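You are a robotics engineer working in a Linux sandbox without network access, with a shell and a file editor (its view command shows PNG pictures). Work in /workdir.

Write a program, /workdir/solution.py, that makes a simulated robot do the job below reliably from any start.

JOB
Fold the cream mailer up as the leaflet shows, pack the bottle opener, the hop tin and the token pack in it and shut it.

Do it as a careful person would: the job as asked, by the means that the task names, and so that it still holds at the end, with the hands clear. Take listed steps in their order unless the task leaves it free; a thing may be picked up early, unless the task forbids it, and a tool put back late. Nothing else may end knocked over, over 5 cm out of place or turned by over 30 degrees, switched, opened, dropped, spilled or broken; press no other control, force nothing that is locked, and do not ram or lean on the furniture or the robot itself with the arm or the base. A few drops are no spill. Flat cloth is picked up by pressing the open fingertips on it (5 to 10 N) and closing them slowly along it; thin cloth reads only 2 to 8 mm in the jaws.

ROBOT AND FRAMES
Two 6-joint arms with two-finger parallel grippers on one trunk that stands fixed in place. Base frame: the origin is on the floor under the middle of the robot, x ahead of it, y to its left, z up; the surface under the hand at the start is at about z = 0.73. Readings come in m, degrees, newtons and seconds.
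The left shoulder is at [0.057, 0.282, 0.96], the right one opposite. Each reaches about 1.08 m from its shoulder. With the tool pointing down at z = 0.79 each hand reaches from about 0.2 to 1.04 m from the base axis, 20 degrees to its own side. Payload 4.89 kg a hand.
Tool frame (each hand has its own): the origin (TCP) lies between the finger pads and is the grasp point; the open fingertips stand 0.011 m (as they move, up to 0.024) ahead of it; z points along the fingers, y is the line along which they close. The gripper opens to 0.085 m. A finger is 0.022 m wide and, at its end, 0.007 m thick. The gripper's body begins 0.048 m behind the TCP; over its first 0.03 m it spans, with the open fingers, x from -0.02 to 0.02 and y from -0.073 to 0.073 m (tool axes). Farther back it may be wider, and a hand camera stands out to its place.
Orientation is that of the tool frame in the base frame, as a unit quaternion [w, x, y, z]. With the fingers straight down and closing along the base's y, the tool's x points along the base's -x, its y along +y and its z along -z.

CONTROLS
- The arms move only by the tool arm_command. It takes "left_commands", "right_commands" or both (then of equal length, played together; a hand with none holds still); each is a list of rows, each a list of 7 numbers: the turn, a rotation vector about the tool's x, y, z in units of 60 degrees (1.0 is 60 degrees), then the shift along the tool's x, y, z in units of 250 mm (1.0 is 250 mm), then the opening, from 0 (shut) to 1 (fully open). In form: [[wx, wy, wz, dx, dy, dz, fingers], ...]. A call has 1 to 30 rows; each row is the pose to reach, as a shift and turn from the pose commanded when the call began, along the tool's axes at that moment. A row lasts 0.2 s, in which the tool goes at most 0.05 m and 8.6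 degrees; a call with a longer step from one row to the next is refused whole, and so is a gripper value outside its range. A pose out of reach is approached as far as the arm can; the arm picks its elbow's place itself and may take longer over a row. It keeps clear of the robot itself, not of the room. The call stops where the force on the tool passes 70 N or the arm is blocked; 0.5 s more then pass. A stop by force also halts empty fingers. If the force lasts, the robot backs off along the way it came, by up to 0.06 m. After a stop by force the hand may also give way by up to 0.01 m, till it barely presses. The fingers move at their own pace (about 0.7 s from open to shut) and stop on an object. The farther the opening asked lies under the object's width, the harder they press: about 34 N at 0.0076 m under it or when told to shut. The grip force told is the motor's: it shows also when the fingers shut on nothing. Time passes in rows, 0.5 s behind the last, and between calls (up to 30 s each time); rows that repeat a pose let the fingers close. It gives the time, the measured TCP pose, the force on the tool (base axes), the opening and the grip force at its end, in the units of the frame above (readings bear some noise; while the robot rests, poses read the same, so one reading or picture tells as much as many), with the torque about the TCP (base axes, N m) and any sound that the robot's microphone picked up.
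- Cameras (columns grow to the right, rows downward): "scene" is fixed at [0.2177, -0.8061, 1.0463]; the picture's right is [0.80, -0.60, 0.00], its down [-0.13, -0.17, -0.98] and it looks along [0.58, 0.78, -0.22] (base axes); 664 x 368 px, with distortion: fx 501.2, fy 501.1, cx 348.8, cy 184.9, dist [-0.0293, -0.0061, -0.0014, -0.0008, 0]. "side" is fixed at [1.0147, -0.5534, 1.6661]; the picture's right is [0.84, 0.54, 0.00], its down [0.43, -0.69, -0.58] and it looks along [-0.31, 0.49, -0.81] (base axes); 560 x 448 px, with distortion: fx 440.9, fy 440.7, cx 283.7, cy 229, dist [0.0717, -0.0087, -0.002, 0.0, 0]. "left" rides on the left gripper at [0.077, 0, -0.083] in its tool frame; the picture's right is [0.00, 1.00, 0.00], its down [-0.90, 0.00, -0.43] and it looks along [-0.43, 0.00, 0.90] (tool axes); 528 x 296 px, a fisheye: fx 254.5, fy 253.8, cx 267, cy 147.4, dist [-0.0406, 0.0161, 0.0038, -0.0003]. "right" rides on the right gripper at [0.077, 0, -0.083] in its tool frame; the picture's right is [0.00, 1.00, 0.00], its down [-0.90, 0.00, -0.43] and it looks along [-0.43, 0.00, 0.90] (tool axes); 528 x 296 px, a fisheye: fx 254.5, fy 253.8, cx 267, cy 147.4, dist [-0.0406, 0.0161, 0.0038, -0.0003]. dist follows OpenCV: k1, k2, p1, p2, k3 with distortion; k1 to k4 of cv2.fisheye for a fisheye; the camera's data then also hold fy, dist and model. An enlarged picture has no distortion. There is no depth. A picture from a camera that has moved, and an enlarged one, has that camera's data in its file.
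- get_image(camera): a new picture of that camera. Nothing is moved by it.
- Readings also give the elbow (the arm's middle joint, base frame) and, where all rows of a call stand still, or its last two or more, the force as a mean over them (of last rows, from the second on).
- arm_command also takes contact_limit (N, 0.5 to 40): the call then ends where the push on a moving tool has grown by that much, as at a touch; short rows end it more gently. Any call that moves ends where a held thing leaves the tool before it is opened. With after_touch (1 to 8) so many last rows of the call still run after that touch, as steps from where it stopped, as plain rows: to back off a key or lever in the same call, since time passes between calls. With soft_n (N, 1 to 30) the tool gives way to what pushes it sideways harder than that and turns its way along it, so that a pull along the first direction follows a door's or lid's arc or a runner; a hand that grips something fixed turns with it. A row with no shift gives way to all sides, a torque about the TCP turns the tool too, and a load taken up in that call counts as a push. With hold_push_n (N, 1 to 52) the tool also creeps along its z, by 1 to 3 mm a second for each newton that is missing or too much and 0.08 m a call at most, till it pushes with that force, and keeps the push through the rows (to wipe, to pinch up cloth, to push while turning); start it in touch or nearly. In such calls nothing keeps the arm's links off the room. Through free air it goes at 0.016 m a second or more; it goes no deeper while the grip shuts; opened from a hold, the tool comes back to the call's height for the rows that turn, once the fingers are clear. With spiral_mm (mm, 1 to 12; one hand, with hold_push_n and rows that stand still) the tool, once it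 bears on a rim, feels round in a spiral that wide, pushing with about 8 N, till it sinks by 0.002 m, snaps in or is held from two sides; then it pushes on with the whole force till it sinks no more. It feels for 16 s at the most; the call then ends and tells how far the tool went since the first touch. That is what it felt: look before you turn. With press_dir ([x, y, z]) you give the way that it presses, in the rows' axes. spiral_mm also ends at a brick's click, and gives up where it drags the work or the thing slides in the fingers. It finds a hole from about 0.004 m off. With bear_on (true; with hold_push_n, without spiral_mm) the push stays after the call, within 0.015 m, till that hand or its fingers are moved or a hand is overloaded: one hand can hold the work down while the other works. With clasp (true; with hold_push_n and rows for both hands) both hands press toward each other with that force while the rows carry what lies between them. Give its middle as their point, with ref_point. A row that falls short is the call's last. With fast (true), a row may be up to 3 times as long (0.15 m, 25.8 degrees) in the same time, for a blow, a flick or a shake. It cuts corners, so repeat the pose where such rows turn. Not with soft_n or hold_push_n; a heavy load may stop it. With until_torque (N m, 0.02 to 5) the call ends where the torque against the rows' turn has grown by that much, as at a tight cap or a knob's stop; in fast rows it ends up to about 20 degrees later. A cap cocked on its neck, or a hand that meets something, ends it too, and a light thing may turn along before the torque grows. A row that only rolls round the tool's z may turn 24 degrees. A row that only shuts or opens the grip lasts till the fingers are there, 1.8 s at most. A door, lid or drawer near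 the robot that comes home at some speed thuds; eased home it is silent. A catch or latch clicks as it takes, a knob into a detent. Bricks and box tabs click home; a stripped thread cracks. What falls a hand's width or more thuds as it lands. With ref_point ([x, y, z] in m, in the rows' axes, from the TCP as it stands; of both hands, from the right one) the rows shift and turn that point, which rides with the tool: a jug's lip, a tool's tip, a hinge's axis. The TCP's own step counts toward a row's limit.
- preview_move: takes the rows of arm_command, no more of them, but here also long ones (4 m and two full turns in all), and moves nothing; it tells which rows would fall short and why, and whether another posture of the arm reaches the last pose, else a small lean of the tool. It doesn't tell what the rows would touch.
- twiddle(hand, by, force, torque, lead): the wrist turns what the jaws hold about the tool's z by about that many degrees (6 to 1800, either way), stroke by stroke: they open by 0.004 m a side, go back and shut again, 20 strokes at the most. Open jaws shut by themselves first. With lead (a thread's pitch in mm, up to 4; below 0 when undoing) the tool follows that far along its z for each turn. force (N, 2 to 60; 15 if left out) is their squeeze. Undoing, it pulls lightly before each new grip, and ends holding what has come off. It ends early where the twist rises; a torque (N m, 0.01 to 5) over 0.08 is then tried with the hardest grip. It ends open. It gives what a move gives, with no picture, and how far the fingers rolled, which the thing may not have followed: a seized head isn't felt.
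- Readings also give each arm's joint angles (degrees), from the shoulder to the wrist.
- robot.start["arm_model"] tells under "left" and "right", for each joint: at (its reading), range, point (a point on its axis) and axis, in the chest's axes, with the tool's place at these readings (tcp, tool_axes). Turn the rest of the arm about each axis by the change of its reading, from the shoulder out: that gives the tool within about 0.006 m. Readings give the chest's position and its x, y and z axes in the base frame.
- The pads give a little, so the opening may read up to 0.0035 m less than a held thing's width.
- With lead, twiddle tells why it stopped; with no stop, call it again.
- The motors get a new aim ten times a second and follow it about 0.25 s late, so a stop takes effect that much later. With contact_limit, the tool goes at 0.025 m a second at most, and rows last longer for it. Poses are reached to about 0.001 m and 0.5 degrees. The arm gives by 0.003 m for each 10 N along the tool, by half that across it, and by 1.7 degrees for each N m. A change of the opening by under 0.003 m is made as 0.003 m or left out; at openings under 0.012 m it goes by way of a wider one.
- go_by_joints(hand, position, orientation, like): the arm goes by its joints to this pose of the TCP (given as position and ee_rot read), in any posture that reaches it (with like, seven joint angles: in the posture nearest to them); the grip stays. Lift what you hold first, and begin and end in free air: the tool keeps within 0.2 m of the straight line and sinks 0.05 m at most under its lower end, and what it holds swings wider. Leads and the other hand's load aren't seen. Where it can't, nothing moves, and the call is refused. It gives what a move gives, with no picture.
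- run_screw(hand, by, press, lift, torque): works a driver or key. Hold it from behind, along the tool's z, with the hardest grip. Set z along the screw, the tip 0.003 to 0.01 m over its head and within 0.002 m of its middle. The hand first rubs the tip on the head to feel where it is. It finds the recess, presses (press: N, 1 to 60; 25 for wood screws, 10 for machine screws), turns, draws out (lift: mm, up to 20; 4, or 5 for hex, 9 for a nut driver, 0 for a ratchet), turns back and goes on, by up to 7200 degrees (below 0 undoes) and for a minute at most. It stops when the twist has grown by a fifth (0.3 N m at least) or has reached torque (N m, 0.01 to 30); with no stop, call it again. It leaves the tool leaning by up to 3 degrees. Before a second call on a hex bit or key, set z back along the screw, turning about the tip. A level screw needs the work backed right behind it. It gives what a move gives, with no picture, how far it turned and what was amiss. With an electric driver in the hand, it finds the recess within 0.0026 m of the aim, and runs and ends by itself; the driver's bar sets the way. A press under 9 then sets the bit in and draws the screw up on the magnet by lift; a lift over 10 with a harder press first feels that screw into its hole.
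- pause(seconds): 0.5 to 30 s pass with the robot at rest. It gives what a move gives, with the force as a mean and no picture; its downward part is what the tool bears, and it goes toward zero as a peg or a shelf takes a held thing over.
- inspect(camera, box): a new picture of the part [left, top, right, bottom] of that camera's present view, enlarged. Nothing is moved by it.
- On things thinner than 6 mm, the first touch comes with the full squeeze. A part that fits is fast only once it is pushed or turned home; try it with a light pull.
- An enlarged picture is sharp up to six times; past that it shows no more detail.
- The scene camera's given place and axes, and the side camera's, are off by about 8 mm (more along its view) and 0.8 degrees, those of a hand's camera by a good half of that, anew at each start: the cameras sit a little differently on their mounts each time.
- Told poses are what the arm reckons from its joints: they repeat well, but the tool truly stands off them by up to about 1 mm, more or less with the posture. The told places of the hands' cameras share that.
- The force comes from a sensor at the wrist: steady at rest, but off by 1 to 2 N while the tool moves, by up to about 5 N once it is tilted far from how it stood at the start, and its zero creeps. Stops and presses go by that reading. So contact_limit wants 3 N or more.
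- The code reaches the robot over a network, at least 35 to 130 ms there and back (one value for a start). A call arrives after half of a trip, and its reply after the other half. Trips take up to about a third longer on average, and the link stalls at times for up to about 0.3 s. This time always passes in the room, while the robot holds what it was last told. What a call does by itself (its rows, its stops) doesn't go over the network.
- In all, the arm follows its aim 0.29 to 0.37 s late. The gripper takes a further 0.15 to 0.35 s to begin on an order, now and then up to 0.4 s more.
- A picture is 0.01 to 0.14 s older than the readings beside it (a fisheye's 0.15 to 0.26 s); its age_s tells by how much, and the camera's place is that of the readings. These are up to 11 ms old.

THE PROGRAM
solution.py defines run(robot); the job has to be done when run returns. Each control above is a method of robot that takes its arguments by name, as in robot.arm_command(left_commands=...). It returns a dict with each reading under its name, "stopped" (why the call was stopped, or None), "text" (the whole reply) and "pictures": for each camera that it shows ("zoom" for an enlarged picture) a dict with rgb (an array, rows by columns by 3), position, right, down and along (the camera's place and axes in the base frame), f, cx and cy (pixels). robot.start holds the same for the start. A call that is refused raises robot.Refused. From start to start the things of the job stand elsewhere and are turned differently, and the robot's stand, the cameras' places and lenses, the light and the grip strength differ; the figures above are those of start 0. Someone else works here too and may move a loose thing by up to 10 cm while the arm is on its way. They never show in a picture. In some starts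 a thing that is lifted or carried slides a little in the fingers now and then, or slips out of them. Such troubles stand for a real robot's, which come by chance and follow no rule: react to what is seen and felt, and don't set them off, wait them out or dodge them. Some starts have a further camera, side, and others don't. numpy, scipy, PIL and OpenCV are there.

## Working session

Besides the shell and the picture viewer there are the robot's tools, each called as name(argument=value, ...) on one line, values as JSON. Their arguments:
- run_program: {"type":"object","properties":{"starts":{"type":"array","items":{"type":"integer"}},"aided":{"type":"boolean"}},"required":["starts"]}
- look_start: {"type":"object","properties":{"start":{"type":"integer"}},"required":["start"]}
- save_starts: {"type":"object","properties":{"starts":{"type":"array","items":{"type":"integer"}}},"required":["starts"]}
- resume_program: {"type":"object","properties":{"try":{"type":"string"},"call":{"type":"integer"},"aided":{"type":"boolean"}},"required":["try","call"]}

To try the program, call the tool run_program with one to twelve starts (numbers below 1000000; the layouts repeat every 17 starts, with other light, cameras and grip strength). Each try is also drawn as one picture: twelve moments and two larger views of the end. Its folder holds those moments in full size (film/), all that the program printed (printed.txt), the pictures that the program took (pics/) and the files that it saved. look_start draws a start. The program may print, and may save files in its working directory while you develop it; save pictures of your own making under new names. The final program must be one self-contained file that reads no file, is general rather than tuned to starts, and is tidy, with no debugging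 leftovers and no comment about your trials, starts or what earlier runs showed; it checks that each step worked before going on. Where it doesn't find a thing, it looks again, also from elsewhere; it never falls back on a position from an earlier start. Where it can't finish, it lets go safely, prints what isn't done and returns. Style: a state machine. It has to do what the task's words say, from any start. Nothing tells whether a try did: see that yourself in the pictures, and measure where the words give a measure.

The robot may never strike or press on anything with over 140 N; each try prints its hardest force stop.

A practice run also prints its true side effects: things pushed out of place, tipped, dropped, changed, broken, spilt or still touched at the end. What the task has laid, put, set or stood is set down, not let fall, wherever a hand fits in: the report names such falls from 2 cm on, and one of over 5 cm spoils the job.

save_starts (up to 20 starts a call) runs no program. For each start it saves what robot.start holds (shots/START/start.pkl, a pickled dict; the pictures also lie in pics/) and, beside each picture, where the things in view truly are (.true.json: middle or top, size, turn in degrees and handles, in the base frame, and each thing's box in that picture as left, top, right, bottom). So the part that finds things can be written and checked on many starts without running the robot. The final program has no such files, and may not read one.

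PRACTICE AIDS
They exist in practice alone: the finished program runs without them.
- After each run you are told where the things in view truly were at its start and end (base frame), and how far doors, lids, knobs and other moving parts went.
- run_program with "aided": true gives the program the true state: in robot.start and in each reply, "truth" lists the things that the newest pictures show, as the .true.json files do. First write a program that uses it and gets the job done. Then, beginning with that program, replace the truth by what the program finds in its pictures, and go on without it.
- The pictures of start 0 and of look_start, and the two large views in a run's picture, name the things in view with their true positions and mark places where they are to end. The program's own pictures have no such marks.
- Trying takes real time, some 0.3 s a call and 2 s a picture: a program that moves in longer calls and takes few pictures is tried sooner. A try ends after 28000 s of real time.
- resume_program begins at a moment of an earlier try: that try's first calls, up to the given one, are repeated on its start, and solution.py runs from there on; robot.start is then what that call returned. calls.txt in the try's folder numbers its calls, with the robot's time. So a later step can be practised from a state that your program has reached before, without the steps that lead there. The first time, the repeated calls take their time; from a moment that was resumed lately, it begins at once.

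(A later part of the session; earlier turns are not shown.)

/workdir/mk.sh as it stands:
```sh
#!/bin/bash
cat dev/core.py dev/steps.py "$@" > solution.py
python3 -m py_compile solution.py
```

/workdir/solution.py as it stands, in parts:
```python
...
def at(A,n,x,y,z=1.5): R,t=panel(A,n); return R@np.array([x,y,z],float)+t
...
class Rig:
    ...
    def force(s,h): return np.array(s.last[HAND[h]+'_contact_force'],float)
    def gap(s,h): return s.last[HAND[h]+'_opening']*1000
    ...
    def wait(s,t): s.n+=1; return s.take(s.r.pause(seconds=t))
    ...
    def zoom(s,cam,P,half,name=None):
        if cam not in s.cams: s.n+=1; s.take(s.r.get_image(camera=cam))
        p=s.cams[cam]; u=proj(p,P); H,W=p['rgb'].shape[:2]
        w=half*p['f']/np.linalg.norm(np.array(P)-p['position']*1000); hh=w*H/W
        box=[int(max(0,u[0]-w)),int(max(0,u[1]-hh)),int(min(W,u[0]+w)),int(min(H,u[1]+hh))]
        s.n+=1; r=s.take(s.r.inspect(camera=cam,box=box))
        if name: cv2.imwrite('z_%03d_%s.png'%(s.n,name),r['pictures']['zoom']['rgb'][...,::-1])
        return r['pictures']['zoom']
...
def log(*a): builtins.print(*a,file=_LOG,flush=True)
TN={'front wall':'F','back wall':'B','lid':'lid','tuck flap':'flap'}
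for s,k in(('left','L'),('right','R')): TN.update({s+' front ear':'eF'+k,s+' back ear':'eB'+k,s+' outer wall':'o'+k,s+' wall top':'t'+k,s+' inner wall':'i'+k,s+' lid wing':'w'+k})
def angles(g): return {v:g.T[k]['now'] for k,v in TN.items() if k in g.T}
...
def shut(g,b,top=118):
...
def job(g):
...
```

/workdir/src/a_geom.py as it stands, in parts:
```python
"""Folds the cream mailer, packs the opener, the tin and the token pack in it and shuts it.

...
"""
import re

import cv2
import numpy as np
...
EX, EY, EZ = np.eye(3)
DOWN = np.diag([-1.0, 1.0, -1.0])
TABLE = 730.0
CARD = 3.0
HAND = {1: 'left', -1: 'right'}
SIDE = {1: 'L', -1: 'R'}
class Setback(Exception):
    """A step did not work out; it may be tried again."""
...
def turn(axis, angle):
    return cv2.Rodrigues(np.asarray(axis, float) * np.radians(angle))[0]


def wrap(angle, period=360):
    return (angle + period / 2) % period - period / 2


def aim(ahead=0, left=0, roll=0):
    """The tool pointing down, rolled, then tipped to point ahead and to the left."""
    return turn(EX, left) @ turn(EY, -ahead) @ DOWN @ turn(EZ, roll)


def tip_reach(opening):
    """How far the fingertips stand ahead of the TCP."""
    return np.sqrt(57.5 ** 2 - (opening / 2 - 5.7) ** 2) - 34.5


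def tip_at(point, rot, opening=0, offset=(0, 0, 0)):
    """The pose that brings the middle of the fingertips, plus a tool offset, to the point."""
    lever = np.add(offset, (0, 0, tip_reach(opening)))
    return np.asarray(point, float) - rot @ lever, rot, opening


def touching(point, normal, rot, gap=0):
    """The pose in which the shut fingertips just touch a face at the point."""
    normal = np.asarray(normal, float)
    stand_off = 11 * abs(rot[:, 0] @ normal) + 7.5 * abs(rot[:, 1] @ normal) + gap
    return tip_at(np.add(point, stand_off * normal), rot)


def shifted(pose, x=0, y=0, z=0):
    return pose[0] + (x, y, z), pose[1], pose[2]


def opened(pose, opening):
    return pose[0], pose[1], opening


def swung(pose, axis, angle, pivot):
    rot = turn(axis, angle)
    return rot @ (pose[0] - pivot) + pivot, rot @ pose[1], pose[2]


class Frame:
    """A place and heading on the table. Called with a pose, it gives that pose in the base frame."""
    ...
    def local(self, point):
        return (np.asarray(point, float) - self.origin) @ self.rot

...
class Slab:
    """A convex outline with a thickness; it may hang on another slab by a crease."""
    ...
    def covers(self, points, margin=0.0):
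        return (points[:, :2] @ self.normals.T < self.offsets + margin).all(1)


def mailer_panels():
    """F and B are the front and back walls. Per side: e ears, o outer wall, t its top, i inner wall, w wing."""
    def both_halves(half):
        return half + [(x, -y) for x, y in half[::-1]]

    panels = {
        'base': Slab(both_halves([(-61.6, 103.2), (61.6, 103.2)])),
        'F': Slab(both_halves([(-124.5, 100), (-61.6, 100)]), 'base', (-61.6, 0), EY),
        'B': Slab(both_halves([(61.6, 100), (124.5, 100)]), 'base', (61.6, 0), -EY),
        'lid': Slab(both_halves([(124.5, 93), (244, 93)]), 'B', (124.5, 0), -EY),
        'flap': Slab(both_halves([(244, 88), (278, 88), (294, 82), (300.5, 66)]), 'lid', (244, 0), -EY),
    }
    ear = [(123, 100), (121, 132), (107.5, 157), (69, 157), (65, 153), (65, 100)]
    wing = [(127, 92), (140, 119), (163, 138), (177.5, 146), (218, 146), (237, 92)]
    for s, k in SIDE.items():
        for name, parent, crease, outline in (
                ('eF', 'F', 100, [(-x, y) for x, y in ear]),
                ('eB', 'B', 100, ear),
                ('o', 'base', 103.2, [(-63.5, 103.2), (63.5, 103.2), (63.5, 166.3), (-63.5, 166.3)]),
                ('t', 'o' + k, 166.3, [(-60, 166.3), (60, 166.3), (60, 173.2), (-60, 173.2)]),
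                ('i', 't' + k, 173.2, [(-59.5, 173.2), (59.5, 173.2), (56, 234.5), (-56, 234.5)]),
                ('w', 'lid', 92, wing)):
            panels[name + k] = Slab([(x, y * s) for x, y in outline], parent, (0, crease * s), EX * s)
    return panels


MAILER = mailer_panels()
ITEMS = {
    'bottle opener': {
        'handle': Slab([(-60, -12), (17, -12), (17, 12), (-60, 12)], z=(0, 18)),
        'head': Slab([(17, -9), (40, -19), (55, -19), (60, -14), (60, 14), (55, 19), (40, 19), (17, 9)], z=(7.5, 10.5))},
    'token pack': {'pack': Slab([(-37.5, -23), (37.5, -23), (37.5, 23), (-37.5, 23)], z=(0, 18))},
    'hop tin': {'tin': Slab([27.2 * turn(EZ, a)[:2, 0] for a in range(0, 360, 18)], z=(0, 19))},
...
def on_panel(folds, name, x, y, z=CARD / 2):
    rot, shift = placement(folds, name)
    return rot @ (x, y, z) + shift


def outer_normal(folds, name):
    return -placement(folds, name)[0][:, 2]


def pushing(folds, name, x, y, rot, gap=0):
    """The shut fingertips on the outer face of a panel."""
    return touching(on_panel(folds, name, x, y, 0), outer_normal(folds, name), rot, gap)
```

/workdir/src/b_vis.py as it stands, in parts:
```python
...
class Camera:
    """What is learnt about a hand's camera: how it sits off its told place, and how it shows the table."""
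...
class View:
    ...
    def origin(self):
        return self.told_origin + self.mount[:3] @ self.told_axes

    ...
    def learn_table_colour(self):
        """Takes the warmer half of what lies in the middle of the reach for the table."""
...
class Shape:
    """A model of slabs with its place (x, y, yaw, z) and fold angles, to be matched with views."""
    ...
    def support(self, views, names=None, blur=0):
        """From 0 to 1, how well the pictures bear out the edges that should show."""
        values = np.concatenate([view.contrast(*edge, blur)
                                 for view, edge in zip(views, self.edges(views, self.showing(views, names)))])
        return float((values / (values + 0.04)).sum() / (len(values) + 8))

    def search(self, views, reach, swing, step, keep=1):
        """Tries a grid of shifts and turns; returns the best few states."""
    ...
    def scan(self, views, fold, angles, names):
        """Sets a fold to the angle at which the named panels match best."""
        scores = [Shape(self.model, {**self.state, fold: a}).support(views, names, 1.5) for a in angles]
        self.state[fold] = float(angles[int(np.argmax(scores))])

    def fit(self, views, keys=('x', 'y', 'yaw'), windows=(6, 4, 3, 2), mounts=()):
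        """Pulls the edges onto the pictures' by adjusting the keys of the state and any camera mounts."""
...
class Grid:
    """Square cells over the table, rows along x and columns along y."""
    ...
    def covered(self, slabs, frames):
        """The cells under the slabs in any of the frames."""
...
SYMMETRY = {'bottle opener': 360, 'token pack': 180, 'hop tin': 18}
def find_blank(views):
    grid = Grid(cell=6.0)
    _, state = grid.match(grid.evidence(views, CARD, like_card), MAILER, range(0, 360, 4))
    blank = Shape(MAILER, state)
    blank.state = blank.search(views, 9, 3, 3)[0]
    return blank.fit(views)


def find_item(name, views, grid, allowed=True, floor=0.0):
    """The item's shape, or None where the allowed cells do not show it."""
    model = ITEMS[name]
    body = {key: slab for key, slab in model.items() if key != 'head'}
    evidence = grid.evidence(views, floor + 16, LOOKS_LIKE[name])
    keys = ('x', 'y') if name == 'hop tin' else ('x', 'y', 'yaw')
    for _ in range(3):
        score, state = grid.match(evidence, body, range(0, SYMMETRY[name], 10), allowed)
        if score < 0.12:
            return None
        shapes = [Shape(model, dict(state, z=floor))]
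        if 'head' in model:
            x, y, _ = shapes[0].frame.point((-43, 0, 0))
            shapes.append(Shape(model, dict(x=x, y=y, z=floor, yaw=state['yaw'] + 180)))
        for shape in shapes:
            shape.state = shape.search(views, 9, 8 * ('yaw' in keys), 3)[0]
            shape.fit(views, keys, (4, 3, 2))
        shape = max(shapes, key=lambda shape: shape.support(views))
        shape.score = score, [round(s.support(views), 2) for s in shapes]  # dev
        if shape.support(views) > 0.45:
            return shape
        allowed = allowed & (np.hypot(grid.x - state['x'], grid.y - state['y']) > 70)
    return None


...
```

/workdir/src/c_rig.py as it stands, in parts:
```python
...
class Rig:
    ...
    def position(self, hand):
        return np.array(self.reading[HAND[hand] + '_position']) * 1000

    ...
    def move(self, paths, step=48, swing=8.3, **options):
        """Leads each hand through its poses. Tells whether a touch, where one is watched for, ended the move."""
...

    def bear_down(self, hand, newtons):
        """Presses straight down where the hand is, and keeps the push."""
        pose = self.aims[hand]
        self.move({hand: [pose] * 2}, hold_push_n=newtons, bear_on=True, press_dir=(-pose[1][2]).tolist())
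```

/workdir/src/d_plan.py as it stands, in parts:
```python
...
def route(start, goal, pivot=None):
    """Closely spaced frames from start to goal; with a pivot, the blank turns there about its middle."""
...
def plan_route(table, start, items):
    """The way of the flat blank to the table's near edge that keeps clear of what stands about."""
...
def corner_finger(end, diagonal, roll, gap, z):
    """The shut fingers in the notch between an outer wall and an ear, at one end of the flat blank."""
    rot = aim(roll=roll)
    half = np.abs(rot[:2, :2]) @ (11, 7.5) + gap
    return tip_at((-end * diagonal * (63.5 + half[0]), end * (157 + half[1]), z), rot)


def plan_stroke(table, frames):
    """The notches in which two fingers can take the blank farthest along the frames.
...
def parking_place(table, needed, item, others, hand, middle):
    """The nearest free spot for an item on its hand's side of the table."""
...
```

View /workdir/m.png

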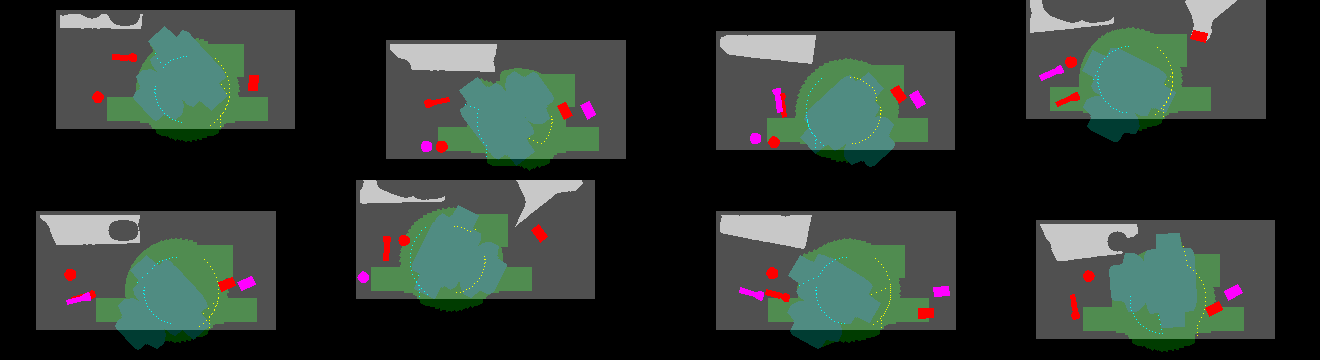

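```bash
cd /workdir && cat > src/e_moves.py <<'E'


# ---------------------------------------------------------------------------------------------
# Poses and paths, in the mailer's frame
# ---------------------------------------------------------------------------------------------

def looking(hand, height=235):
    return tip_at((-60, 165 * hand, height), aim(12, -8 * hand))


def aside(hand):
    return tip_at((-50, 280 * hand, 170), aim())


def pinching(hand, angle, opening, y):
    """The jaws on the front wall, which stands at the angle."""
    rot = turn(EY, angle - 90) @ aim(roll=90 * hand)
    return opened(tip_at(on_panel({'F': angle}, 'F', -91.6, y), rot, CARD), opening)


def front_wall_finger(angle):
    """Up to 70 degrees the finger's narrow side carries the wall's edge; from there on its tip pushes."""
    if angle <= 70:
        return tip_at(on_panel({'F': angle}, 'F', -124.5, -30, 0), aim(20, 10), 0, (-11, 0, -20))
    return pushing({'F': angle}, 'F', -108, -30, aim(np.interp(angle, (80, 120), (20, 22)),
                                                     np.interp(angle, (80, 120), (10, 20))))


UNDER_LID = turn(EZ, 18) @ aim(0, 58, 90)


def lid_lifter(angle):
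    """The finger that carries the tuck flap's edge and so raises the lid and the back wall."""
    return tip_at(on_panel({'B': angle - 5, 'lid': 7}, 'flap', 264, -88, 0), UNDER_LID, 0, (11, -7.5, -22))


def ear_finger(side, wall, standing, angle, gap=0):
    name = 'e' + wall + SIDE[side]
    if wall == 'F':
        x, y, rot = -97, 140, aim(18 - angle / 6, -50 * side)
    else:
        x, y = 97, np.interp(angle, (30, 70), (146, 140))
        rot = aim(np.interp(angle, (-35, 0, 40, 146), (-10, 3, 20, 12)), -55 * side)
    return pushing({wall: standing, name: angle}, name, x, y * side, rot, gap)


def side_folds(side, outer, top=0, inner=0):
    return {letter + SIDE[side]: angle for letter, angle in zip('oti', (outer, top, inner))}


def side_lifter(side, angle):
    """The finger that carries the inner wall's edge and so raises the whole side."""
    edge = on_panel(side_folds(side, angle), 'i' + SIDE[side], -10, 234 * side, 0)
    return tip_at(edge, aim(0, -45 * side), 0, (0, -14.5 * side, -24))


def side_pusher(side, outer, top=0):
    return pushing(side_folds(side, outer, top), 'i' + SIDE[side], -10, 213 * side, aim(0, -45 * side))


def side_roller(side, rolled, lean, opening=None, y=224):
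    """The inner finger on the inner wall, rolled in that far; the outer finger backs the outer wall."""
    top = min(95, rolled * 0.8)
    point = on_panel(side_folds(side, 90, top, rolled - top), 'i' + SIDE[side], -10, y * side, 0)
    if opening is None:
        opening = (105.5 - abs(point[1])) / np.cos(np.radians(lean)) + max(0, -37 * np.tan(np.radians(lean)))
    return tip_at(point, aim(0, -lean * side), opening, (0, -side * opening / 2, 0))


def flap_grip(standing, angle, opening):
    """The left hand's jaws on the tuck flap of the upright lid."""
    rot = turn(EY, 90 - standing - angle) @ aim(0, -55, -90)
    return opened(tip_at(on_panel({'B': standing, 'flap': angle}, 'flap', 272, 60), rot, CARD), opening)


def wing_grip(side, angle, out, standing, lid=0, opening=None, gap=0):
    """One finger on the wing, that far out from its crease; the other one behind the lid."""
    name = 'w' + SIDE[side]
    folds = {'B': standing, 'lid': lid, name: angle}
    rot = turn(EY, 90 - standing - lid) @ aim(0, -70 * side, -90 * side)
    normal, back = outer_normal(folds, name), outer_normal(folds, 'lid')
    finger = on_panel(folds, name, 182, (92 + out) * side, 0)
    finger = finger + normal * (11 * abs(rot[:, 0] @ normal) + 3.75 * abs(rot[:, 1] @ normal) + gap)
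    if opening is None:
        opening = (on_panel(folds, 'lid', 182, 0, 0) - finger) @ back - 3.75
    return tip_at(finger + back * (opening / 2 + 3.75), rot, opening)


def astride_lid(lid, flap, lean, out, opening=None):
    """The open jaws astride the crease between lid and flap, the front finger that far out on the flap."""
    folds = {'B': 90, 'lid': lid, 'flap': flap}
    rot = aim(lean, 0, -90)
    flap_normal, lid_normal = outer_normal(folds, 'flap'), outer_normal(folds, 'lid')
    closing = rot[:, 1] * np.sign(rot[0, 1])
    finger = on_panel(folds, 'flap', 244 + out, 50, 0) + flap_normal * max(0, 7.5 * closing @ flap_normal)
    if opening is None:
        opening = (on_panel(folds, 'lid', 200, 50, 0) - finger) @ lid_normal / (closing @ lid_normal)
    return tip_at(finger + closing * opening / 2, rot, opening)


def on_lid(lid, lean):
    """The rear one of the open fingers on top of the lid."""
    rot = aim(lean, 0, -90)
    return tip_at(on_panel({'B': 90, 'lid': lid}, 'lid', 204, 50, 0), rot, 70, (0, 35 * np.sign(rot[0, 1]), 0))


class Packing:
    """How an item is gripped (place along it, width, rolls) and where and how turned it goes down in the box."""

    def __init__(self, along, width, rolls, spot, heading, lean=(0, 0)):
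        self.along, self.width, self.rolls = along, width, rolls
        self.spot, self.heading, self.lean = np.array(spot, float), heading, lean

    def grip(self, roll):
        return tip_at((self.along, 0, 4), aim(roll=roll), self.width)


PACKING = {
    'bottle opener': Packing(-10, 24, (0, 180), (0, 10), -90, (4, 0)),
    'token pack': Packing(0, 75, (90, -90), (-21, -17), 90),
    'hop tin': Packing(0, 54, (0,), (-17, 36), 0, (0, 6)),
}
E
cat > src/f_job.py <<'E'


# ---------------------------------------------------------------------------------------------
# The job
# ---------------------------------------------------------------------------------------------

STANDING = 70
WING_RANGE = (87, 101)
SHUT = 87
TRIES = {'align_blank': 7, 'clear_away': 5, 'pack': 4, 'crease_wing': 4}


class Job:
    """A state machine: after each state the hands draw back and look, and what they see picks the next."""

    def __init__(self, robot):
        self.rig = Rig(robot)
        self.mailer = self.table = self.route = self.frame = None
        self.items, self.packed = {}, {}
        self.latched = set()
        self.touched = []
        self.flap_creased = False
        self.tries = Counter()
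        self.attempt = 0

    @property
    def folds(self):
        return self.mailer.state

    def run(self):
        while True:
            try:
                state, *arguments = step = self.next_state()
                if state is None:
                    print('The mailer is folded, packed and shut.')
                    return
                self.attempt = self.tries[step]
                self.tries[step] += 1
                if self.attempt >= TRIES.get(state.__name__, 3):
                    break
                state(*arguments)
            except Setback as setback:
                print(f'{state.__name__} {arguments}: {setback}')
                self.retreat()
            if not self.look():
                break
        print('Not done:', ', '.join(self.left_to_do()))

    def next_state(self):
        """The first step of the job that the last look does not show as done."""
        if self.mailer is None:
            return (self.survey,)
        folds = self.folds
        if folds['lid'] < 20:
            for name in ITEMS:
                if name not in self.items and name not in self.packed:
                    return self.search_for, name
            if folds['F'] < 25:
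                self.route = plan_route(self.table, self.mailer.frame, self.items.values())
            room = self.table.grid.distance(self.room_needed())
            for name, item in self.items.items():
                if (room[self.table.grid.covered(item.model.values(), [item.frame])] < 12).any():
                    return self.clear_away, name
            if folds['F'] < 25 and not self.aligned():
                return (self.align_blank,)
            if folds['F'] < STANDING:
                return (self.raise_front_wall,)
            if folds['B'] < STANDING:
                return (self.raise_back_wall,)
            for side in (-1, 1):
                if side not in self.latched and self.open_ears(side):
                    return self.fold_ears, side
            for side in (1, -1):
                if side not in self.latched:
                    return self.roll_side_wall, side
            for name in ITEMS:
                if name not in self.packed:
                    return self.pack, name
                if self.push_needed(name):
                    return self.push_home, name
            if not self.flap_creased:
                return (self.crease_flap,)
            for side in (1, -1):
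                if folds['w' + SIDE[side]] < WING_RANGE[0]:
                    return self.crease_wing, side
        return (self.shut_lid if folds['lid'] < SHUT else None,)

    def left_to_do(self):
        steps = ['folding the mailer'] * (len(self.latched) < 2)
        return steps + [f'packing the {name}' for name in ITEMS if name not in self.packed] + ['shutting the lid']

    def aligned(self):
        frame, goal = self.mailer.frame, self.route[-1]
        return abs(frame.x - goal.x) < 8 and abs(frame.y - goal.y) < 15 and abs(wrap(frame.yaw)) < 4

    def open_ears(self, side):
        return [wall for wall in 'FB' if self.folds['e' + wall + SIDE[side]] < STANDING]

    def room_needed(self):
        """The cells of the table that the card and the hands will still sweep."""
        frames = self.route if self.folds['F'] < 25 else [self.mailer.frame]
        grid = self.table.grid
        room = grid.covered(SIDE_ROOM if len(self.latched) < 2 else [], frames[-1:])
        if self.folds['B'] < STANDING:
            room |= grid.covered(MAILER.values(), frames) | grid.covered(LID_ROOM, frames[-1:])
        return room

    # Moving and looking -------------------------------------------------------------------------

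    def go(self, paths, **options):
        """Leads the hands along paths given in the mailer's frame."""
        return self.rig.move({hand: [self.frame(pose) for pose in path] for hand, path in paths.items()}, **options)

    def views_from(self, poses):
        self.rig.move({hand: [pose] * 3 for hand, pose in poses.items()})
        return self.rig.views(poses)

    def overview(self, shift=0):
        """Views of the near and the far part of the table."""
        return [view for x, y, ahead in ((470, 260, 0), (690, 300, 10))
                for view in self.views_from({hand: (np.array([x + shift, (y + shift) * hand, 1150]), aim(ahead), 0)
                                             for hand in HAND})]

    def expect(self, **folds):
        """Notes the folds that a state is about to work on, with the angles they should end at."""
        self.touched += folds
        self.folds.update(folds)

    def look(self):
        """Finds the mailer, its folds and the items again. Tells whether it could."""
        for attempt in range(3):
            if self.mailer is None:
                return True
            flat = self.folds['F'] < STANDING
            x, y, _ = self.mailer.frame.point((40 * flat, 0, 0))
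            stand = Frame(x - 25 * attempt, y, 0)
            try:
                views = self.views_from({hand: stand(looking(hand, 235 + 35 * flat + 60 * attempt)) for hand in HAND})
                self.mailer = track(self.mailer, views, self.touched)
            except Setback as setback:
                print('look:', setback)
                continue
            self.frame, self.touched = self.mailer.frame, []
            self.note_items(views)
            return True
        return False

    def note_items(self, views):
        """Follows the items on the table and in the box, as far as the views show them."""
        grid = self.table.grid
        for name in self.items:
            self.items[name] = find_item(name, views, grid, self.open_table(views)) or self.items[name]
        if len(self.latched) < 2 or self.folds['lid'] > 20:
            return
        grid = Grid(self.frame.origin[:2] - 150, self.frame.origin[:2] + 150, 3.0)
        inside = grid.covered([INTERIOR], [self.frame])
        for name in ITEMS:
            if name not in self.items:
                item = find_item(name, views, grid, inside, CARD)
                if item:
                    self.packed[name] = item

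    def open_table(self, views):
        """The cells of the table's top that neither the mailer nor anything else covers."""
        grid = self.table.grid
        points = self.frame.local(np.c_[grid.x.ravel(), grid.y.ravel(), np.full(grid.x.size, TABLE + 10)])
        hidden = np.all([self.mailer.hidden(points, view) for view in views], 0).reshape(grid.x.shape)
        return self.table.top & ~self.table.obstacles & ~hidden

    def retreat(self):
        """Sets down or lets go of what the hands hold, and draws them out of the work."""
        rig = self.rig
        try:
            if rig.load:
                hand, rig.load = rig.load, None
                if rig.gap(hand) > 10:
                    place, rot, opening = rig.aims[hand]
                    rig.move({hand: [(np.array([*place[:2], TABLE + 20]), rot, opening)]}, contact_limit=6)
            for hand in HAND:
                if rig.gap(hand) > max(1.5, rig.aims[hand][2] + 1):
                    rig.move({hand: [opened(rig.aims[hand], min(85, rig.gap(hand) + 14))]})
            paths = {}
            for hand, (place, rot, opening) in rig.aims.items():
                back = place - 80 * rot[:, 2]
                paths[hand] = [(back, rot, opening)]
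                if self.frame:
                    x, y, z = self.frame.local(back)
                    out = self.frame.point((x, hand * max(hand * y, 290), max(z, 170)))
                    paths[hand] += [(out, rot, opening)] * bool(x > 40 and self.folds['B'] > 20)
            rig.move(paths)
        except Setback as setback:
            print('retreat:', setback)

    # States: getting ready ----------------------------------------------------------------------

    def survey(self):
        """Finds the blank, the table and the items, and learns how the cameras sit."""
        cameras = self.rig.cameras = {hand: Camera() for hand in HAND}
        views = self.overview(35 * self.attempt)
        for view in views[:2]:
            view.learn_table_colour()
        blank = find_blank(views)
        x, y, _ = blank.frame.point((55, 0, 0))
        views += self.views_from({hand: (np.array([min(x, 720), y + 170 * hand, 1060]), aim(0, -12 * hand, 80 * hand), 0)
                                  for hand in HAND})
        blank.fit(views, windows=(9, 7, 5, 3, 2, 2), mounts=[camera.mount for camera in cameras.values()])
        if min(blank.support(views[:2]), blank.support(views[-2:])) < 0.5:
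            raise Setback('the flat mailer is not in sight')
        self.mailer, self.frame, self.table = blank, blank.frame, Table(views, blank)
        self.folds.update({name: 0.0 for name in MAILER if name != 'base'})
        for name in ITEMS:
            item = find_item(name, views, self.table.grid, self.open_table(views))
            if item:
                self.items[name] = item

    def search_for(self, name):
        views = self.overview(35 * self.attempt - 35)
        item = find_item(name, views, self.table.grid, self.open_table(views))
        if item is None:
            raise Setback('it is not in sight')
        self.items[name] = item

    def clear_away(self, name):
        """Moves an item that lies in the way of the folding to a free spot."""
        hand = self.hand_for(name)
        grip = self.pick_up(hand, name)
        item = self.items[name]
        others = [other for other in self.items.values() if other is not item]
        x, y = parking_place(self.table, self.room_needed(), item, others, hand, self.frame.y)
        there = shifted(grip, x - item.frame.x, y - item.frame.y)
        del self.items[name]
        self.rig.move({hand: [shifted(grip, z=28), shifted(there, z=28), shifted(there, z=10)]}, step=35)
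        self.set_down(hand, there, 20)
        item.state.update(x=x, y=y)
        self.items[name] = item
        self.spot(hand, name)

    def align_blank(self):
        """Slides and turns the flat blank toward the table's edge, one finger in a notch at each end."""
        frames, diagonal, end, roll = plan_stroke(self.table, self.route)
        if len(frames) < 2:
            raise Setback('the fingers cannot get at the blank')

        def fingers(places, gap, z):
            return {hand: [place(corner_finger(end * hand, diagonal, roll, gap, z)) for place in places] for hand in HAND}

        views = self.views_from({hand: path[0] for hand, path in fingers(frames[:1], 5, 110).items()})
        self.mailer = track(self.mailer, views, [])
        seen = self.mailer.frame
        if np.hypot(seen.x - frames[0].x, seen.y - frames[0].y) > 8 or abs(wrap(seen.yaw - frames[0].yaw)) > 3:
            raise Setback('the blank has been moved')
        self.rig.move(fingers([seen], 5, 12))
        self.rig.move(fingers([seen], 5, 0.5), contact_limit=5)
        if max(self.rig.position(hand)[2] for hand in HAND) - tip_reach(0) > TABLE + 2.6:
            raise Setback('a finger came down on the card')
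        self.rig.move(fingers([seen], 1.5, -0.3), step=6)
        self.rig.move(fingers(frames[1:] + frames[-1:], 1.5, -0.3))
        self.folds.update(x=frames[-1].x, y=frames[-1].y, yaw=frames[-1].yaw)
        self.rig.move({hand: fingers(frames[-1:], 4, 2)[hand] + fingers(frames[-1:], 4, 80)[hand] for hand in HAND})

    # States: folding ----------------------------------------------------------------------------

    def raise_front_wall(self):
        """Lifts the overhanging wall from below and bends it well past upright, so that it stays up."""
        seen = self.folds['F']
        self.expect(F=84)
        hold = touching((18, 10, CARD), EZ, aim(0, -28))
        angles = [a for a in (*range(0, 130, 10), 128, 135, 141, 146, 146) if a > seen - 15]
        start = front_wall_finger(angles[0])
        self.go({1: [shifted(hold, z=60), shifted(hold, z=3)], -1: [shifted(start, -25, 0, 90), shifted(start, -10)]})
        self.rig.bear_down(1, 22)
        self.go({-1: [shifted(start, z=-12)] + [front_wall_finger(a) for a in angles if a <= 30]}, step=10)
        self.go({-1: [front_wall_finger(a) for a in angles if a > 30]})
        self.rig.wait(12)
        back = [pushing({'F': a}, 'F', -108, -30, aim(22, 20)) for a in (130, 110, 90, 70)]
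        self.go({-1: back + [shifted(back[-1], -10, -40, 60)]})
        self.go({1: [shifted(hold, z=100)]})

    def raise_back_wall(self):
        """Tips the blank by its front wall to get a finger under the lid, then bends the back wall over."""
        front, seen = self.folds['F'], self.folds['B']
        self.expect(B=86)
        corner_hold = touching((-15, 170, CARD), EZ, aim(0, -30))
        if seen < 25:
            low = touching((260, -62, 2), EZ, UNDER_LID)
            middle_hold = touching((5, 0, CARD), EZ, aim(5, -28))
            self.go({-1: [shifted(aside(-1), 100), shifted(low, 0, -100, 120), shifted(low, 0, -100, 5)]})
            self.pinch(1, 25)
            self.go({1: [swung(pinching(1, front - 15, 0, 25), EX, -14, (0, 200, 0))]}, step=30, swing=5)
            self.go({-1: [low]}, step=25)
            self.go({1: [shifted(pinching(1, front - 5, 0, 25), z=1)], -1: [lid_lifter(11)]}, step=25, swing=5)
            self.go({1: [pinching(1, front - 5, 30, 25)]})
            self.go({1: [shifted(pinching(1, front, 30, 25), -10, 0, 60), shifted(middle_hold, z=75),
                         shifted(middle_hold, z=8)]})
            self.rig.bear_down(1, 20)
            self.go({-1: [lid_lifter(a) for a in (*range(15, 91, 5), 80, 70, 60, 50, 40)]})
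            self.go({1: [shifted(middle_hold, z=20), shifted(corner_hold, z=20), shifted(corner_hold, z=3)]})
        else:
            self.go({1: [shifted(corner_hold, -30, 30, 120), shifted(corner_hold, z=3)],
                     -1: [aside(-1), shifted(lid_lifter(seen - 12), y=-150), lid_lifter(seen - 12)]})
        self.rig.bear_down(1, 30)
        self.go({-1: [lid_lifter(a) for a in range(50, 101, 10) if a > seen - 12]
                 + [pushing({'B': a}, 'flap', 268, -66, UNDER_LID) for a in (112, 120, 126)]})
        steep = aim(-10, 15, 90)
        self.go({-1: [pushing({'B': 126}, 'lid', 190, -40, turn(EZ, 25) @ aim(0, 45, 90)),
                      pushing({'B': 126}, 'B', 110, -10, steep)]}, step=30)
        self.go({-1: [pushing({'B': a}, 'B', 110, -10, steep) for a in (134, 140, 145, 150, 154, 158, 160, 160)]})
        self.rig.wait(14)
        self.go({-1: [pushing({'B': a}, 'B', 110, -10, steep) for a in (135, 115)] + [tip_at((150, -10, 60), steep)]},
                step=30)
        self.go({-1: [tip_at((150, -270, 130), steep), aside(-1)], 1: [shifted(corner_hold, -20, 30, 130)]})

    def pinch(self, hand, y, other=None):
        """Takes the front wall between the jaws, while the other hand may go along a path of its own."""
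        front = self.folds['F']
        wide = pinching(hand, front, 42, y)
        self.go({hand: [shifted(wide, z=85), wide], **({-hand: other} if other else {})})
        self.go({hand: [opened(wide, 0)]})
        if not 1.5 < self.rig.gap(hand) < 5:
            raise Setback('the jaws missed the front wall')

    def hold_box(self, hand, other=None):
        """Holds the box by its front wall, square to the robot and well on the table."""
        self.pinch(hand, 45 * hand, other)
        self.frame = Frame(max(self.frame.x, self.table.edge + 115), self.frame.y, 0)
        self.folds.update(x=self.frame.x, yaw=0.0)
        self.go({hand: [pinching(hand, 88, 0, 45 * hand)]}, step=15, swing=4)

    def release_box(self, hand):
        self.go({hand: [pinching(hand, 88, 30, 45 * hand)]})
        self.go({hand: [shifted(pinching(hand, 88, 30, 45 * hand), z=85)]})

    def fold_ears(self, side):
        """Sweeps the ears of one side far into the box; they spring back to a right angle."""
        walls = self.open_ears(side)
        self.expect(**{'e' + wall + SIDE[side]: 84 for wall in walls})
        self.hold_box(-side, [aside(side), shifted(ear_finger(side, 'F', 88, -25, 6), 0, 75 * side, 90)])
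        for wall in walls:
            standing, start, deepest = (88, -20, 146) if wall == 'F' else (self.folds['B'], -58, 152)

            def finger(angle, gap=0):
                return ear_finger(side, wall, standing, angle, gap)

            sweep = (start / 2, 0, 15, 30, 50, 70, 90, 110, 125, 138, deepest, deepest)
            self.go({side: [shifted(finger(0, 6), y=75 * side), shifted(finger(start, 6), y=45 * side), finger(start, 6)]
                     + [finger(a) for a in sweep]})
            self.rig.wait(3 + 4 * self.attempt)
            self.go({side: [finger(a) for a in (130, 110, 90, 70)] + [shifted(finger(70), y=75 * side)]})
        self.go({side: [aside(side)]})
        self.release_box(-side)

    def roll_side_wall(self, side):
        """Raises a side, rolls its inner wall over the ears and presses the tabs into their slots."""
        holder, first = -side, not self.latched
        self.expect(**side_folds(side, 90, 85, 95))
        self.hold_box(holder, [aside(side)])
        if first:
            self.straighten_back_wall(side)
        low = touching((-10, 226 * side, 2), EZ, aim(0, -45 * side))
        tipped = swung(pinching(holder, 80 if first else 88, 0, 45 * holder), EX, side * (6 if first else 7),
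                       (0, holder * (200 if first else 103), 0))
        self.go({side: [shifted(low, 0, 45 * side, 110)]})
        self.go({side: [shifted(low, 0, 35 * side, 60), shifted(low, y=30 * side)], holder: [tipped]}, swing=6)
        self.go({side: [low]}, step=15)
        self.go({holder: [pinching(holder, 89, 0, 45 * holder)], side: [side_lifter(side, 17)]}, step=20, swing=4)
        self.go({side: [side_lifter(side, a) for a in (25, 35, 45)] + [side_pusher(side, a) for a in (55, 65, 75, 85, 90)]
                 + [side_pusher(side, 90, a) for a in (15, 30)]})
        self.go({side: [side_roller(side, rolled, lean, 60, y) for rolled, lean, y in (
            *[(30, 45, 213)] * 3, (45, 42, 213), (60, 38, 215), (75, 32, 218), (90, 25, 220), (102, 18, 222),
            (115, 12, 224))]})
        clicks = self.rig.clicks
        for rolled in (135, 150, 165, 180):
            self.go({side: [side_roller(side, rolled, 0)] * 2})
            if np.linalg.norm(self.rig.force(side)) > 30:
                raise Setback('the inner wall jams')
        grip = opened(side_roller(side, 180, 0), 0)
        self.go({side: [grip]})
        for depth in (4, 8):
            self.go({side: [shifted(grip, z=-depth)] * 2})
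        if self.rig.gap(side) > 11.5 or self.rig.clicks < clicks + 2:
            raise Setback('the tabs did not click home')
        self.latched.add(side)
        self.go({side: [shifted(grip, z=-2)]})
        self.go({side: [opened(grip, 30)]})
        top = touching((-10, 97 * side, 67), EZ, aim())
        self.go({side: [shifted(opened(grip, 30), z=70)] + [shifted(top, z=25)] * 5 + [shifted(top, z=2)]})
        self.go({side: [shifted(top, z=-2), shifted(top, z=-5), shifted(top, z=-5)]})
        self.go({side: [shifted(top, z=40), aside(side)]})
        self.release_box(holder)

    def straighten_back_wall(self, side):
        """Pushes the lid's wing till the back wall is upright, so that the ears clear the wall's top."""
        def finger(angle):
            return pushing({'B': angle}, 'w' + SIDE[side], 200, 130 * side, aim(-10, -45 * side))

        self.go({side: [shifted(finger(68), y=70 * side)] + [finger(a) for a in (68, 80, 86, 91, 91)]})
        self.go({side: [finger(80), shifted(finger(80), y=60 * side)]})

    # States: packing ----------------------------------------------------------------------------

    def hand_for(self, name):
        return 1 if self.items[name].frame.y > self.mailer.frame.point((30, 0, 0))[1] else -1

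    def grip_on(self, name):
        """The roll on the item that keeps the hand's camera nearest to the robot, and that grip."""
        item, packing = self.items[name], PACKING[name]
        if SYMMETRY[name] < 90:
            item.state['yaw'] = 0.0
        roll = min(packing.rolls, key=lambda roll: abs(wrap(roll - item.frame.yaw)))
        return roll, item.frame(packing.grip(roll))

    def spot(self, hand, name):
        """Looks at an item from right above; tells how far it lies from where it was thought to."""
        above = shifted(opened(self.grip_on(name)[1], 0), z=135)
        views = self.views_from({hand: above})
        known = self.items.pop(name).frame.origin[:2]
        item = find_item(name, views, Grid(known - 160, known + 160, 3.0))
        if item is None:
            raise Setback('it is no longer there')
        self.items[name] = item
        return np.linalg.norm(item.frame.origin[:2] - known)

    def pick_up(self, hand, name):
        """Shuts the jaws on an item on the table; returns the grip."""
        width = PACKING[name].width
        if self.folds['B'] > 25:
            self.go({hand: [aside(hand)], -hand: [aside(-hand)]})
        if self.spot(hand, name) > 15:
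            self.spot(hand, name)
        grip = opened(self.grip_on(name)[1], min(85, width + 28))
        self.rig.move({hand: [shifted(grip, z=100)] * 3 + [shifted(grip, z=22)]})
        if self.rig.move({hand: [grip]}, contact_limit=6):
            raise Setback('a finger came down on something')
        grip = opened(grip, width - 8)
        self.rig.move({hand: [grip]})
        self.rig.load = hand
        if abs(self.rig.gap(hand) - width) > 4.5:
            raise Setback('the jaws missed it')
        return grip

    def set_down(self, hand, grip, clearance):
        """Lowers what the hand holds till it touches, opens the jaws by the clearance and lifts them."""
        rig = self.rig
        if rig.gap(hand) < grip[2] + 3:
            raise Setback('it slipped out of the jaws')
        rig.move({hand: [shifted(grip, z=-1)]}, contact_limit=5)
        free = opened(rig.aims[hand], min(85, grip[2] + 8 + clearance))
        rig.load = None
        rig.move({hand: [free]})
        rig.move({hand: [shifted(free, *(-100 * free[1][:, 2]))]})

    def pack(self, name):
        """Carries an item in front of the upright lid and sets it down in the box."""
        hand, packing = self.hand_for(name), PACKING[name]
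        grip = self.pick_up(hand, name)
        roll = self.grip_on(name)[0] - packing.heading if name == 'bottle opener' else 0
        rot = aim(*packing.lean) @ aim(roll=roll).T @ DOWN.T @ aim(roll=roll) @ DOWN.T @ aim(roll=roll)
        rot = aim(*packing.lean, wrap(roll))
        down = opened(tip_at((*packing.spot, CARD + 4 + 0.4 * max(packing.lean)), rot, packing.width), grip[2])
        beside = shifted(down, -45 - packing.spot[0], 270 * hand - packing.spot[1], 82)
        start = self.frame.local(grip[0])
        square = (start + (0, 0, 82), self.frame.rot.T @ DOWN, grip[2])
        del self.items[name]
        self.rig.move({hand: [shifted(grip, z=28)]})
        self.go({hand: [(beside[0], square[1], grip[2]), beside, shifted(down, -25, 0, 82), shifted(down, z=75),
                        shifted(down, z=24)]}, step=35)
        self.set_down(hand, self.frame(down), 6)
        self.go({hand: [shifted(aside(hand), y=-100 * hand)]})

    def push_needed(self, name):
        """How far a packed item is still to be pushed to leave room for the next."""
        if list(self.packed)[-1] != name:
            return 0
        x, y, _ = self.frame.local(self.packed[name].frame.origin)
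        distance = {'bottle opener': 37 - x, 'token pack': y + 41}.get(name, 0)
        return distance if distance > 3.5 else 0

    def push_home(self, name):
        """Pushes the opener back toward the lid, or the token pack toward the right wall."""
        item, distance = self.packed[name], self.push_needed(name)
        x, y, _ = self.frame.local(item.frame.origin)
        if name == 'bottle opener':
            hand, way = 1, EX
            rot = turn(EZ, -5.7) @ aim(10)
            contact = tip_at((x - 15.5 - 11, y - 10, CARD + 5), rot, 62)
        else:
            hand, way = -1, -EY
            contact = touching((x, y + 37.5, CARD + 4), EY, aim())
        start, end = shifted(contact, *(-8 * way)), shifted(contact, *(distance * way))
        self.go({hand: [shifted(start, -15, 0, 110), shifted(start, z=90), shifted(start, z=22)], -hand: [aside(-hand)]})
        if self.go({hand: [start]}, contact_limit=6):
            raise Setback('a finger came down on something')
        self.go({hand: [end, end]}, step=8)
        self.go({hand: [shifted(end, *(-5 * way)), shifted(end, *(-5 * way - 110 * end[1][:, 2]))]})

    # States: shutting ---------------------------------------------------------------------------

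    def crease_flap(self):
        standing = self.folds['B'] + 0.7 * self.folds['lid']
        self.folds['flap'] = 41
        self.hold_box(-1, [aside(1), shifted(flap_grip(standing, 0, 45), 0, 90, 25)])
        self.go({1: [shifted(flap_grip(standing, 0, 45), 0, 70, 25), flap_grip(standing, 0, 45)]})
        self.go({1: [flap_grip(standing, 0, 0)]})
        if not 1.5 < self.rig.gap(1) < 5:
            raise Setback('the jaws missed the flap')
        self.go({1: [flap_grip(standing, a, 0) for a in (*np.linspace(8, 85, 11), *np.linspace(77, 47, 5))]})
        self.flap_creased = True
        self.go({1: [flap_grip(standing, 47, 20)]})
        self.go({1: [shifted(flap_grip(standing, 47, 20), 0, 130, 10), aside(1)]})
        self.release_box(-1)

    def crease_wing(self, side):
        """Squeezes a wing almost flat onto the lid; it springs back to a little over a right angle."""
        self.expect(**{'w' + SIDE[side]: 92})
        behind = wing_grip(side, 0, 48, 80, opening=60, gap=15)
        sweep = [wing_grip(side, angle, out, standing, lid, 60) for angle, out, standing, lid in (
            (0, 48, 85, 0), (12, 48, 91, 3), (28, 48, 92, 4), (45, 48, 92, 4), (60, 47, 92, 3), (75, 46, 91, 2),
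            (90, 44, 89, 0), (105, 42, 87, 0), (120, 39, 86, 0), (132, 36, 86, 0))]
        self.hold_box(-side, [aside(side), shifted(behind, -60, 80 * side, 30)])
        self.go({side: [shifted(behind, 0, 45 * side, 15), behind] + sweep})
        self.go({side: [wing_grip(side, a, 34, 86) for a in (142, 142, 152, 152, 163, 163)]})
        self.rig.wait(2 + 5 * self.attempt)
        self.go({side: sweep[-1:] * 3 + sweep[-2:4:-1] + [shifted(sweep[5], 0, 80 * side, 20), aside(side)]})
        self.release_box(-side)

    def shut_lid(self):
        """Brings the lid down with the flap tucked under it, the other hand backing the box, and presses it shut."""
        seen = self.folds['lid']
        self.expect(lid=91)
        self.folds['flap'] = 89
        backing = pushing({'B': 90}, 'B', 110, 75, aim(-14, -58), -1.5)
        over = astride_lid(0, 42, -10, 48, 75)
        self.go({1: [aside(1), shifted(backing, 25, 170, 60), shifted(backing, 20, 0, 5)],
                 -1: [shifted(over, -20, -200, 50)]})
        self.go({1: [backing] * 2}, step=10)
        if seen < 75:
            self.go({-1: [shifted(over, z=35), over]})
            self.go({-1: [astride_lid(*stage, 75) for stage in (
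                (4, 55, -10, 48), (12, 66, -10, 48), (22, 74, -8, 47), (32, 82, -4, 46), (32, 82, -4, 46))]}, step=15)
            for stage in ((42, 90, 2, 44), (48, 100, 10, 41), (53, 110, 17, 39), (58, 118, 22, 37),
                          (63, 116, 24, 37), (68, 112, 25, 37)):
                self.go({-1: [astride_lid(*stage)] * 2}, step=15)
                self.check_lid_yields()
            self.go({-1: [on_lid(69, 20)] * 2})
            for lid, lean in ((74, 15), (80, 10), (85, 5), (89, 3)):
                self.go({-1: [on_lid(lid, lean)]}, step=8)
                self.check_lid_yields()
            self.go({-1: [shifted(on_lid(89, 3), z=40)]})
        presses = [pushing({'B': 90, 'lid': a}, 'lid', 228, 0, aim(10)) for a in (70, 78, 84, 88, 90, 92, 92)]
        self.go({-1: [shifted(presses[0], z=10)] * 3 + presses})
        self.rig.wait(3)
        self.go({-1: [shifted(presses[-1], z=100)],
                 1: [shifted(backing, 20, 0, 10), shifted(backing, 20, 170, 100), aside(1)]})

    def check_lid_yields(self):
        if np.linalg.norm(self.rig.force(-1)) > 18:
            raise Setback('the lid meets something')


def run(robot):
    Job(robot).run()
E
python3 - <<'E'
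s=open('/workdir/src/f_job.py').read()
s=s.replace("        rot = aim(*packing.lean) @ aim(roll=roll).T @ DOWN.T @ aim(roll=roll) @ DOWN.T @ aim(roll=roll)\n","")
s=s.replace("""        start = self.frame.local(grip[0])
        square = (start + (0, 0, 82), self.frame.rot.T @ DOWN, grip[2])
""","").replace("(beside[0], square[1], grip[2])","(beside[0], DOWN, grip[2])")
open('/workdir/src/f_job.py','w').write(s)
s=open('/workdir/src/a_geom.py').read()
s=s.replace("import re\n","import re\nfrom collections import Counter\n")
s=s.replace("MAILER = mailer_panels()\n","MAILER = mailer_panels()\nINTERIOR = Slab([(-60, -95), (60, -95), (60, 95), (-60, 95)])\n")
open('/workdir/src/a_geom.py','w').write(s)
s=open('/workdir/src/b_vis.py').read()
s=s.replace('''def find_item(name''','''def carried_by(fold):
    """The panel of a fold and all that hang on it."""
    return [fold] + [name for child, slab in MAILER.items() if slab.parent == fold for name in carried_by(child)]


def track(mailer, views, touched):
    """The mailer as the views show it, from what was last known; the touched folds are sought anew."""
    for reach, swing, step, keep in ((15, 4, 3, 1), (120, 40, 8, 3)):
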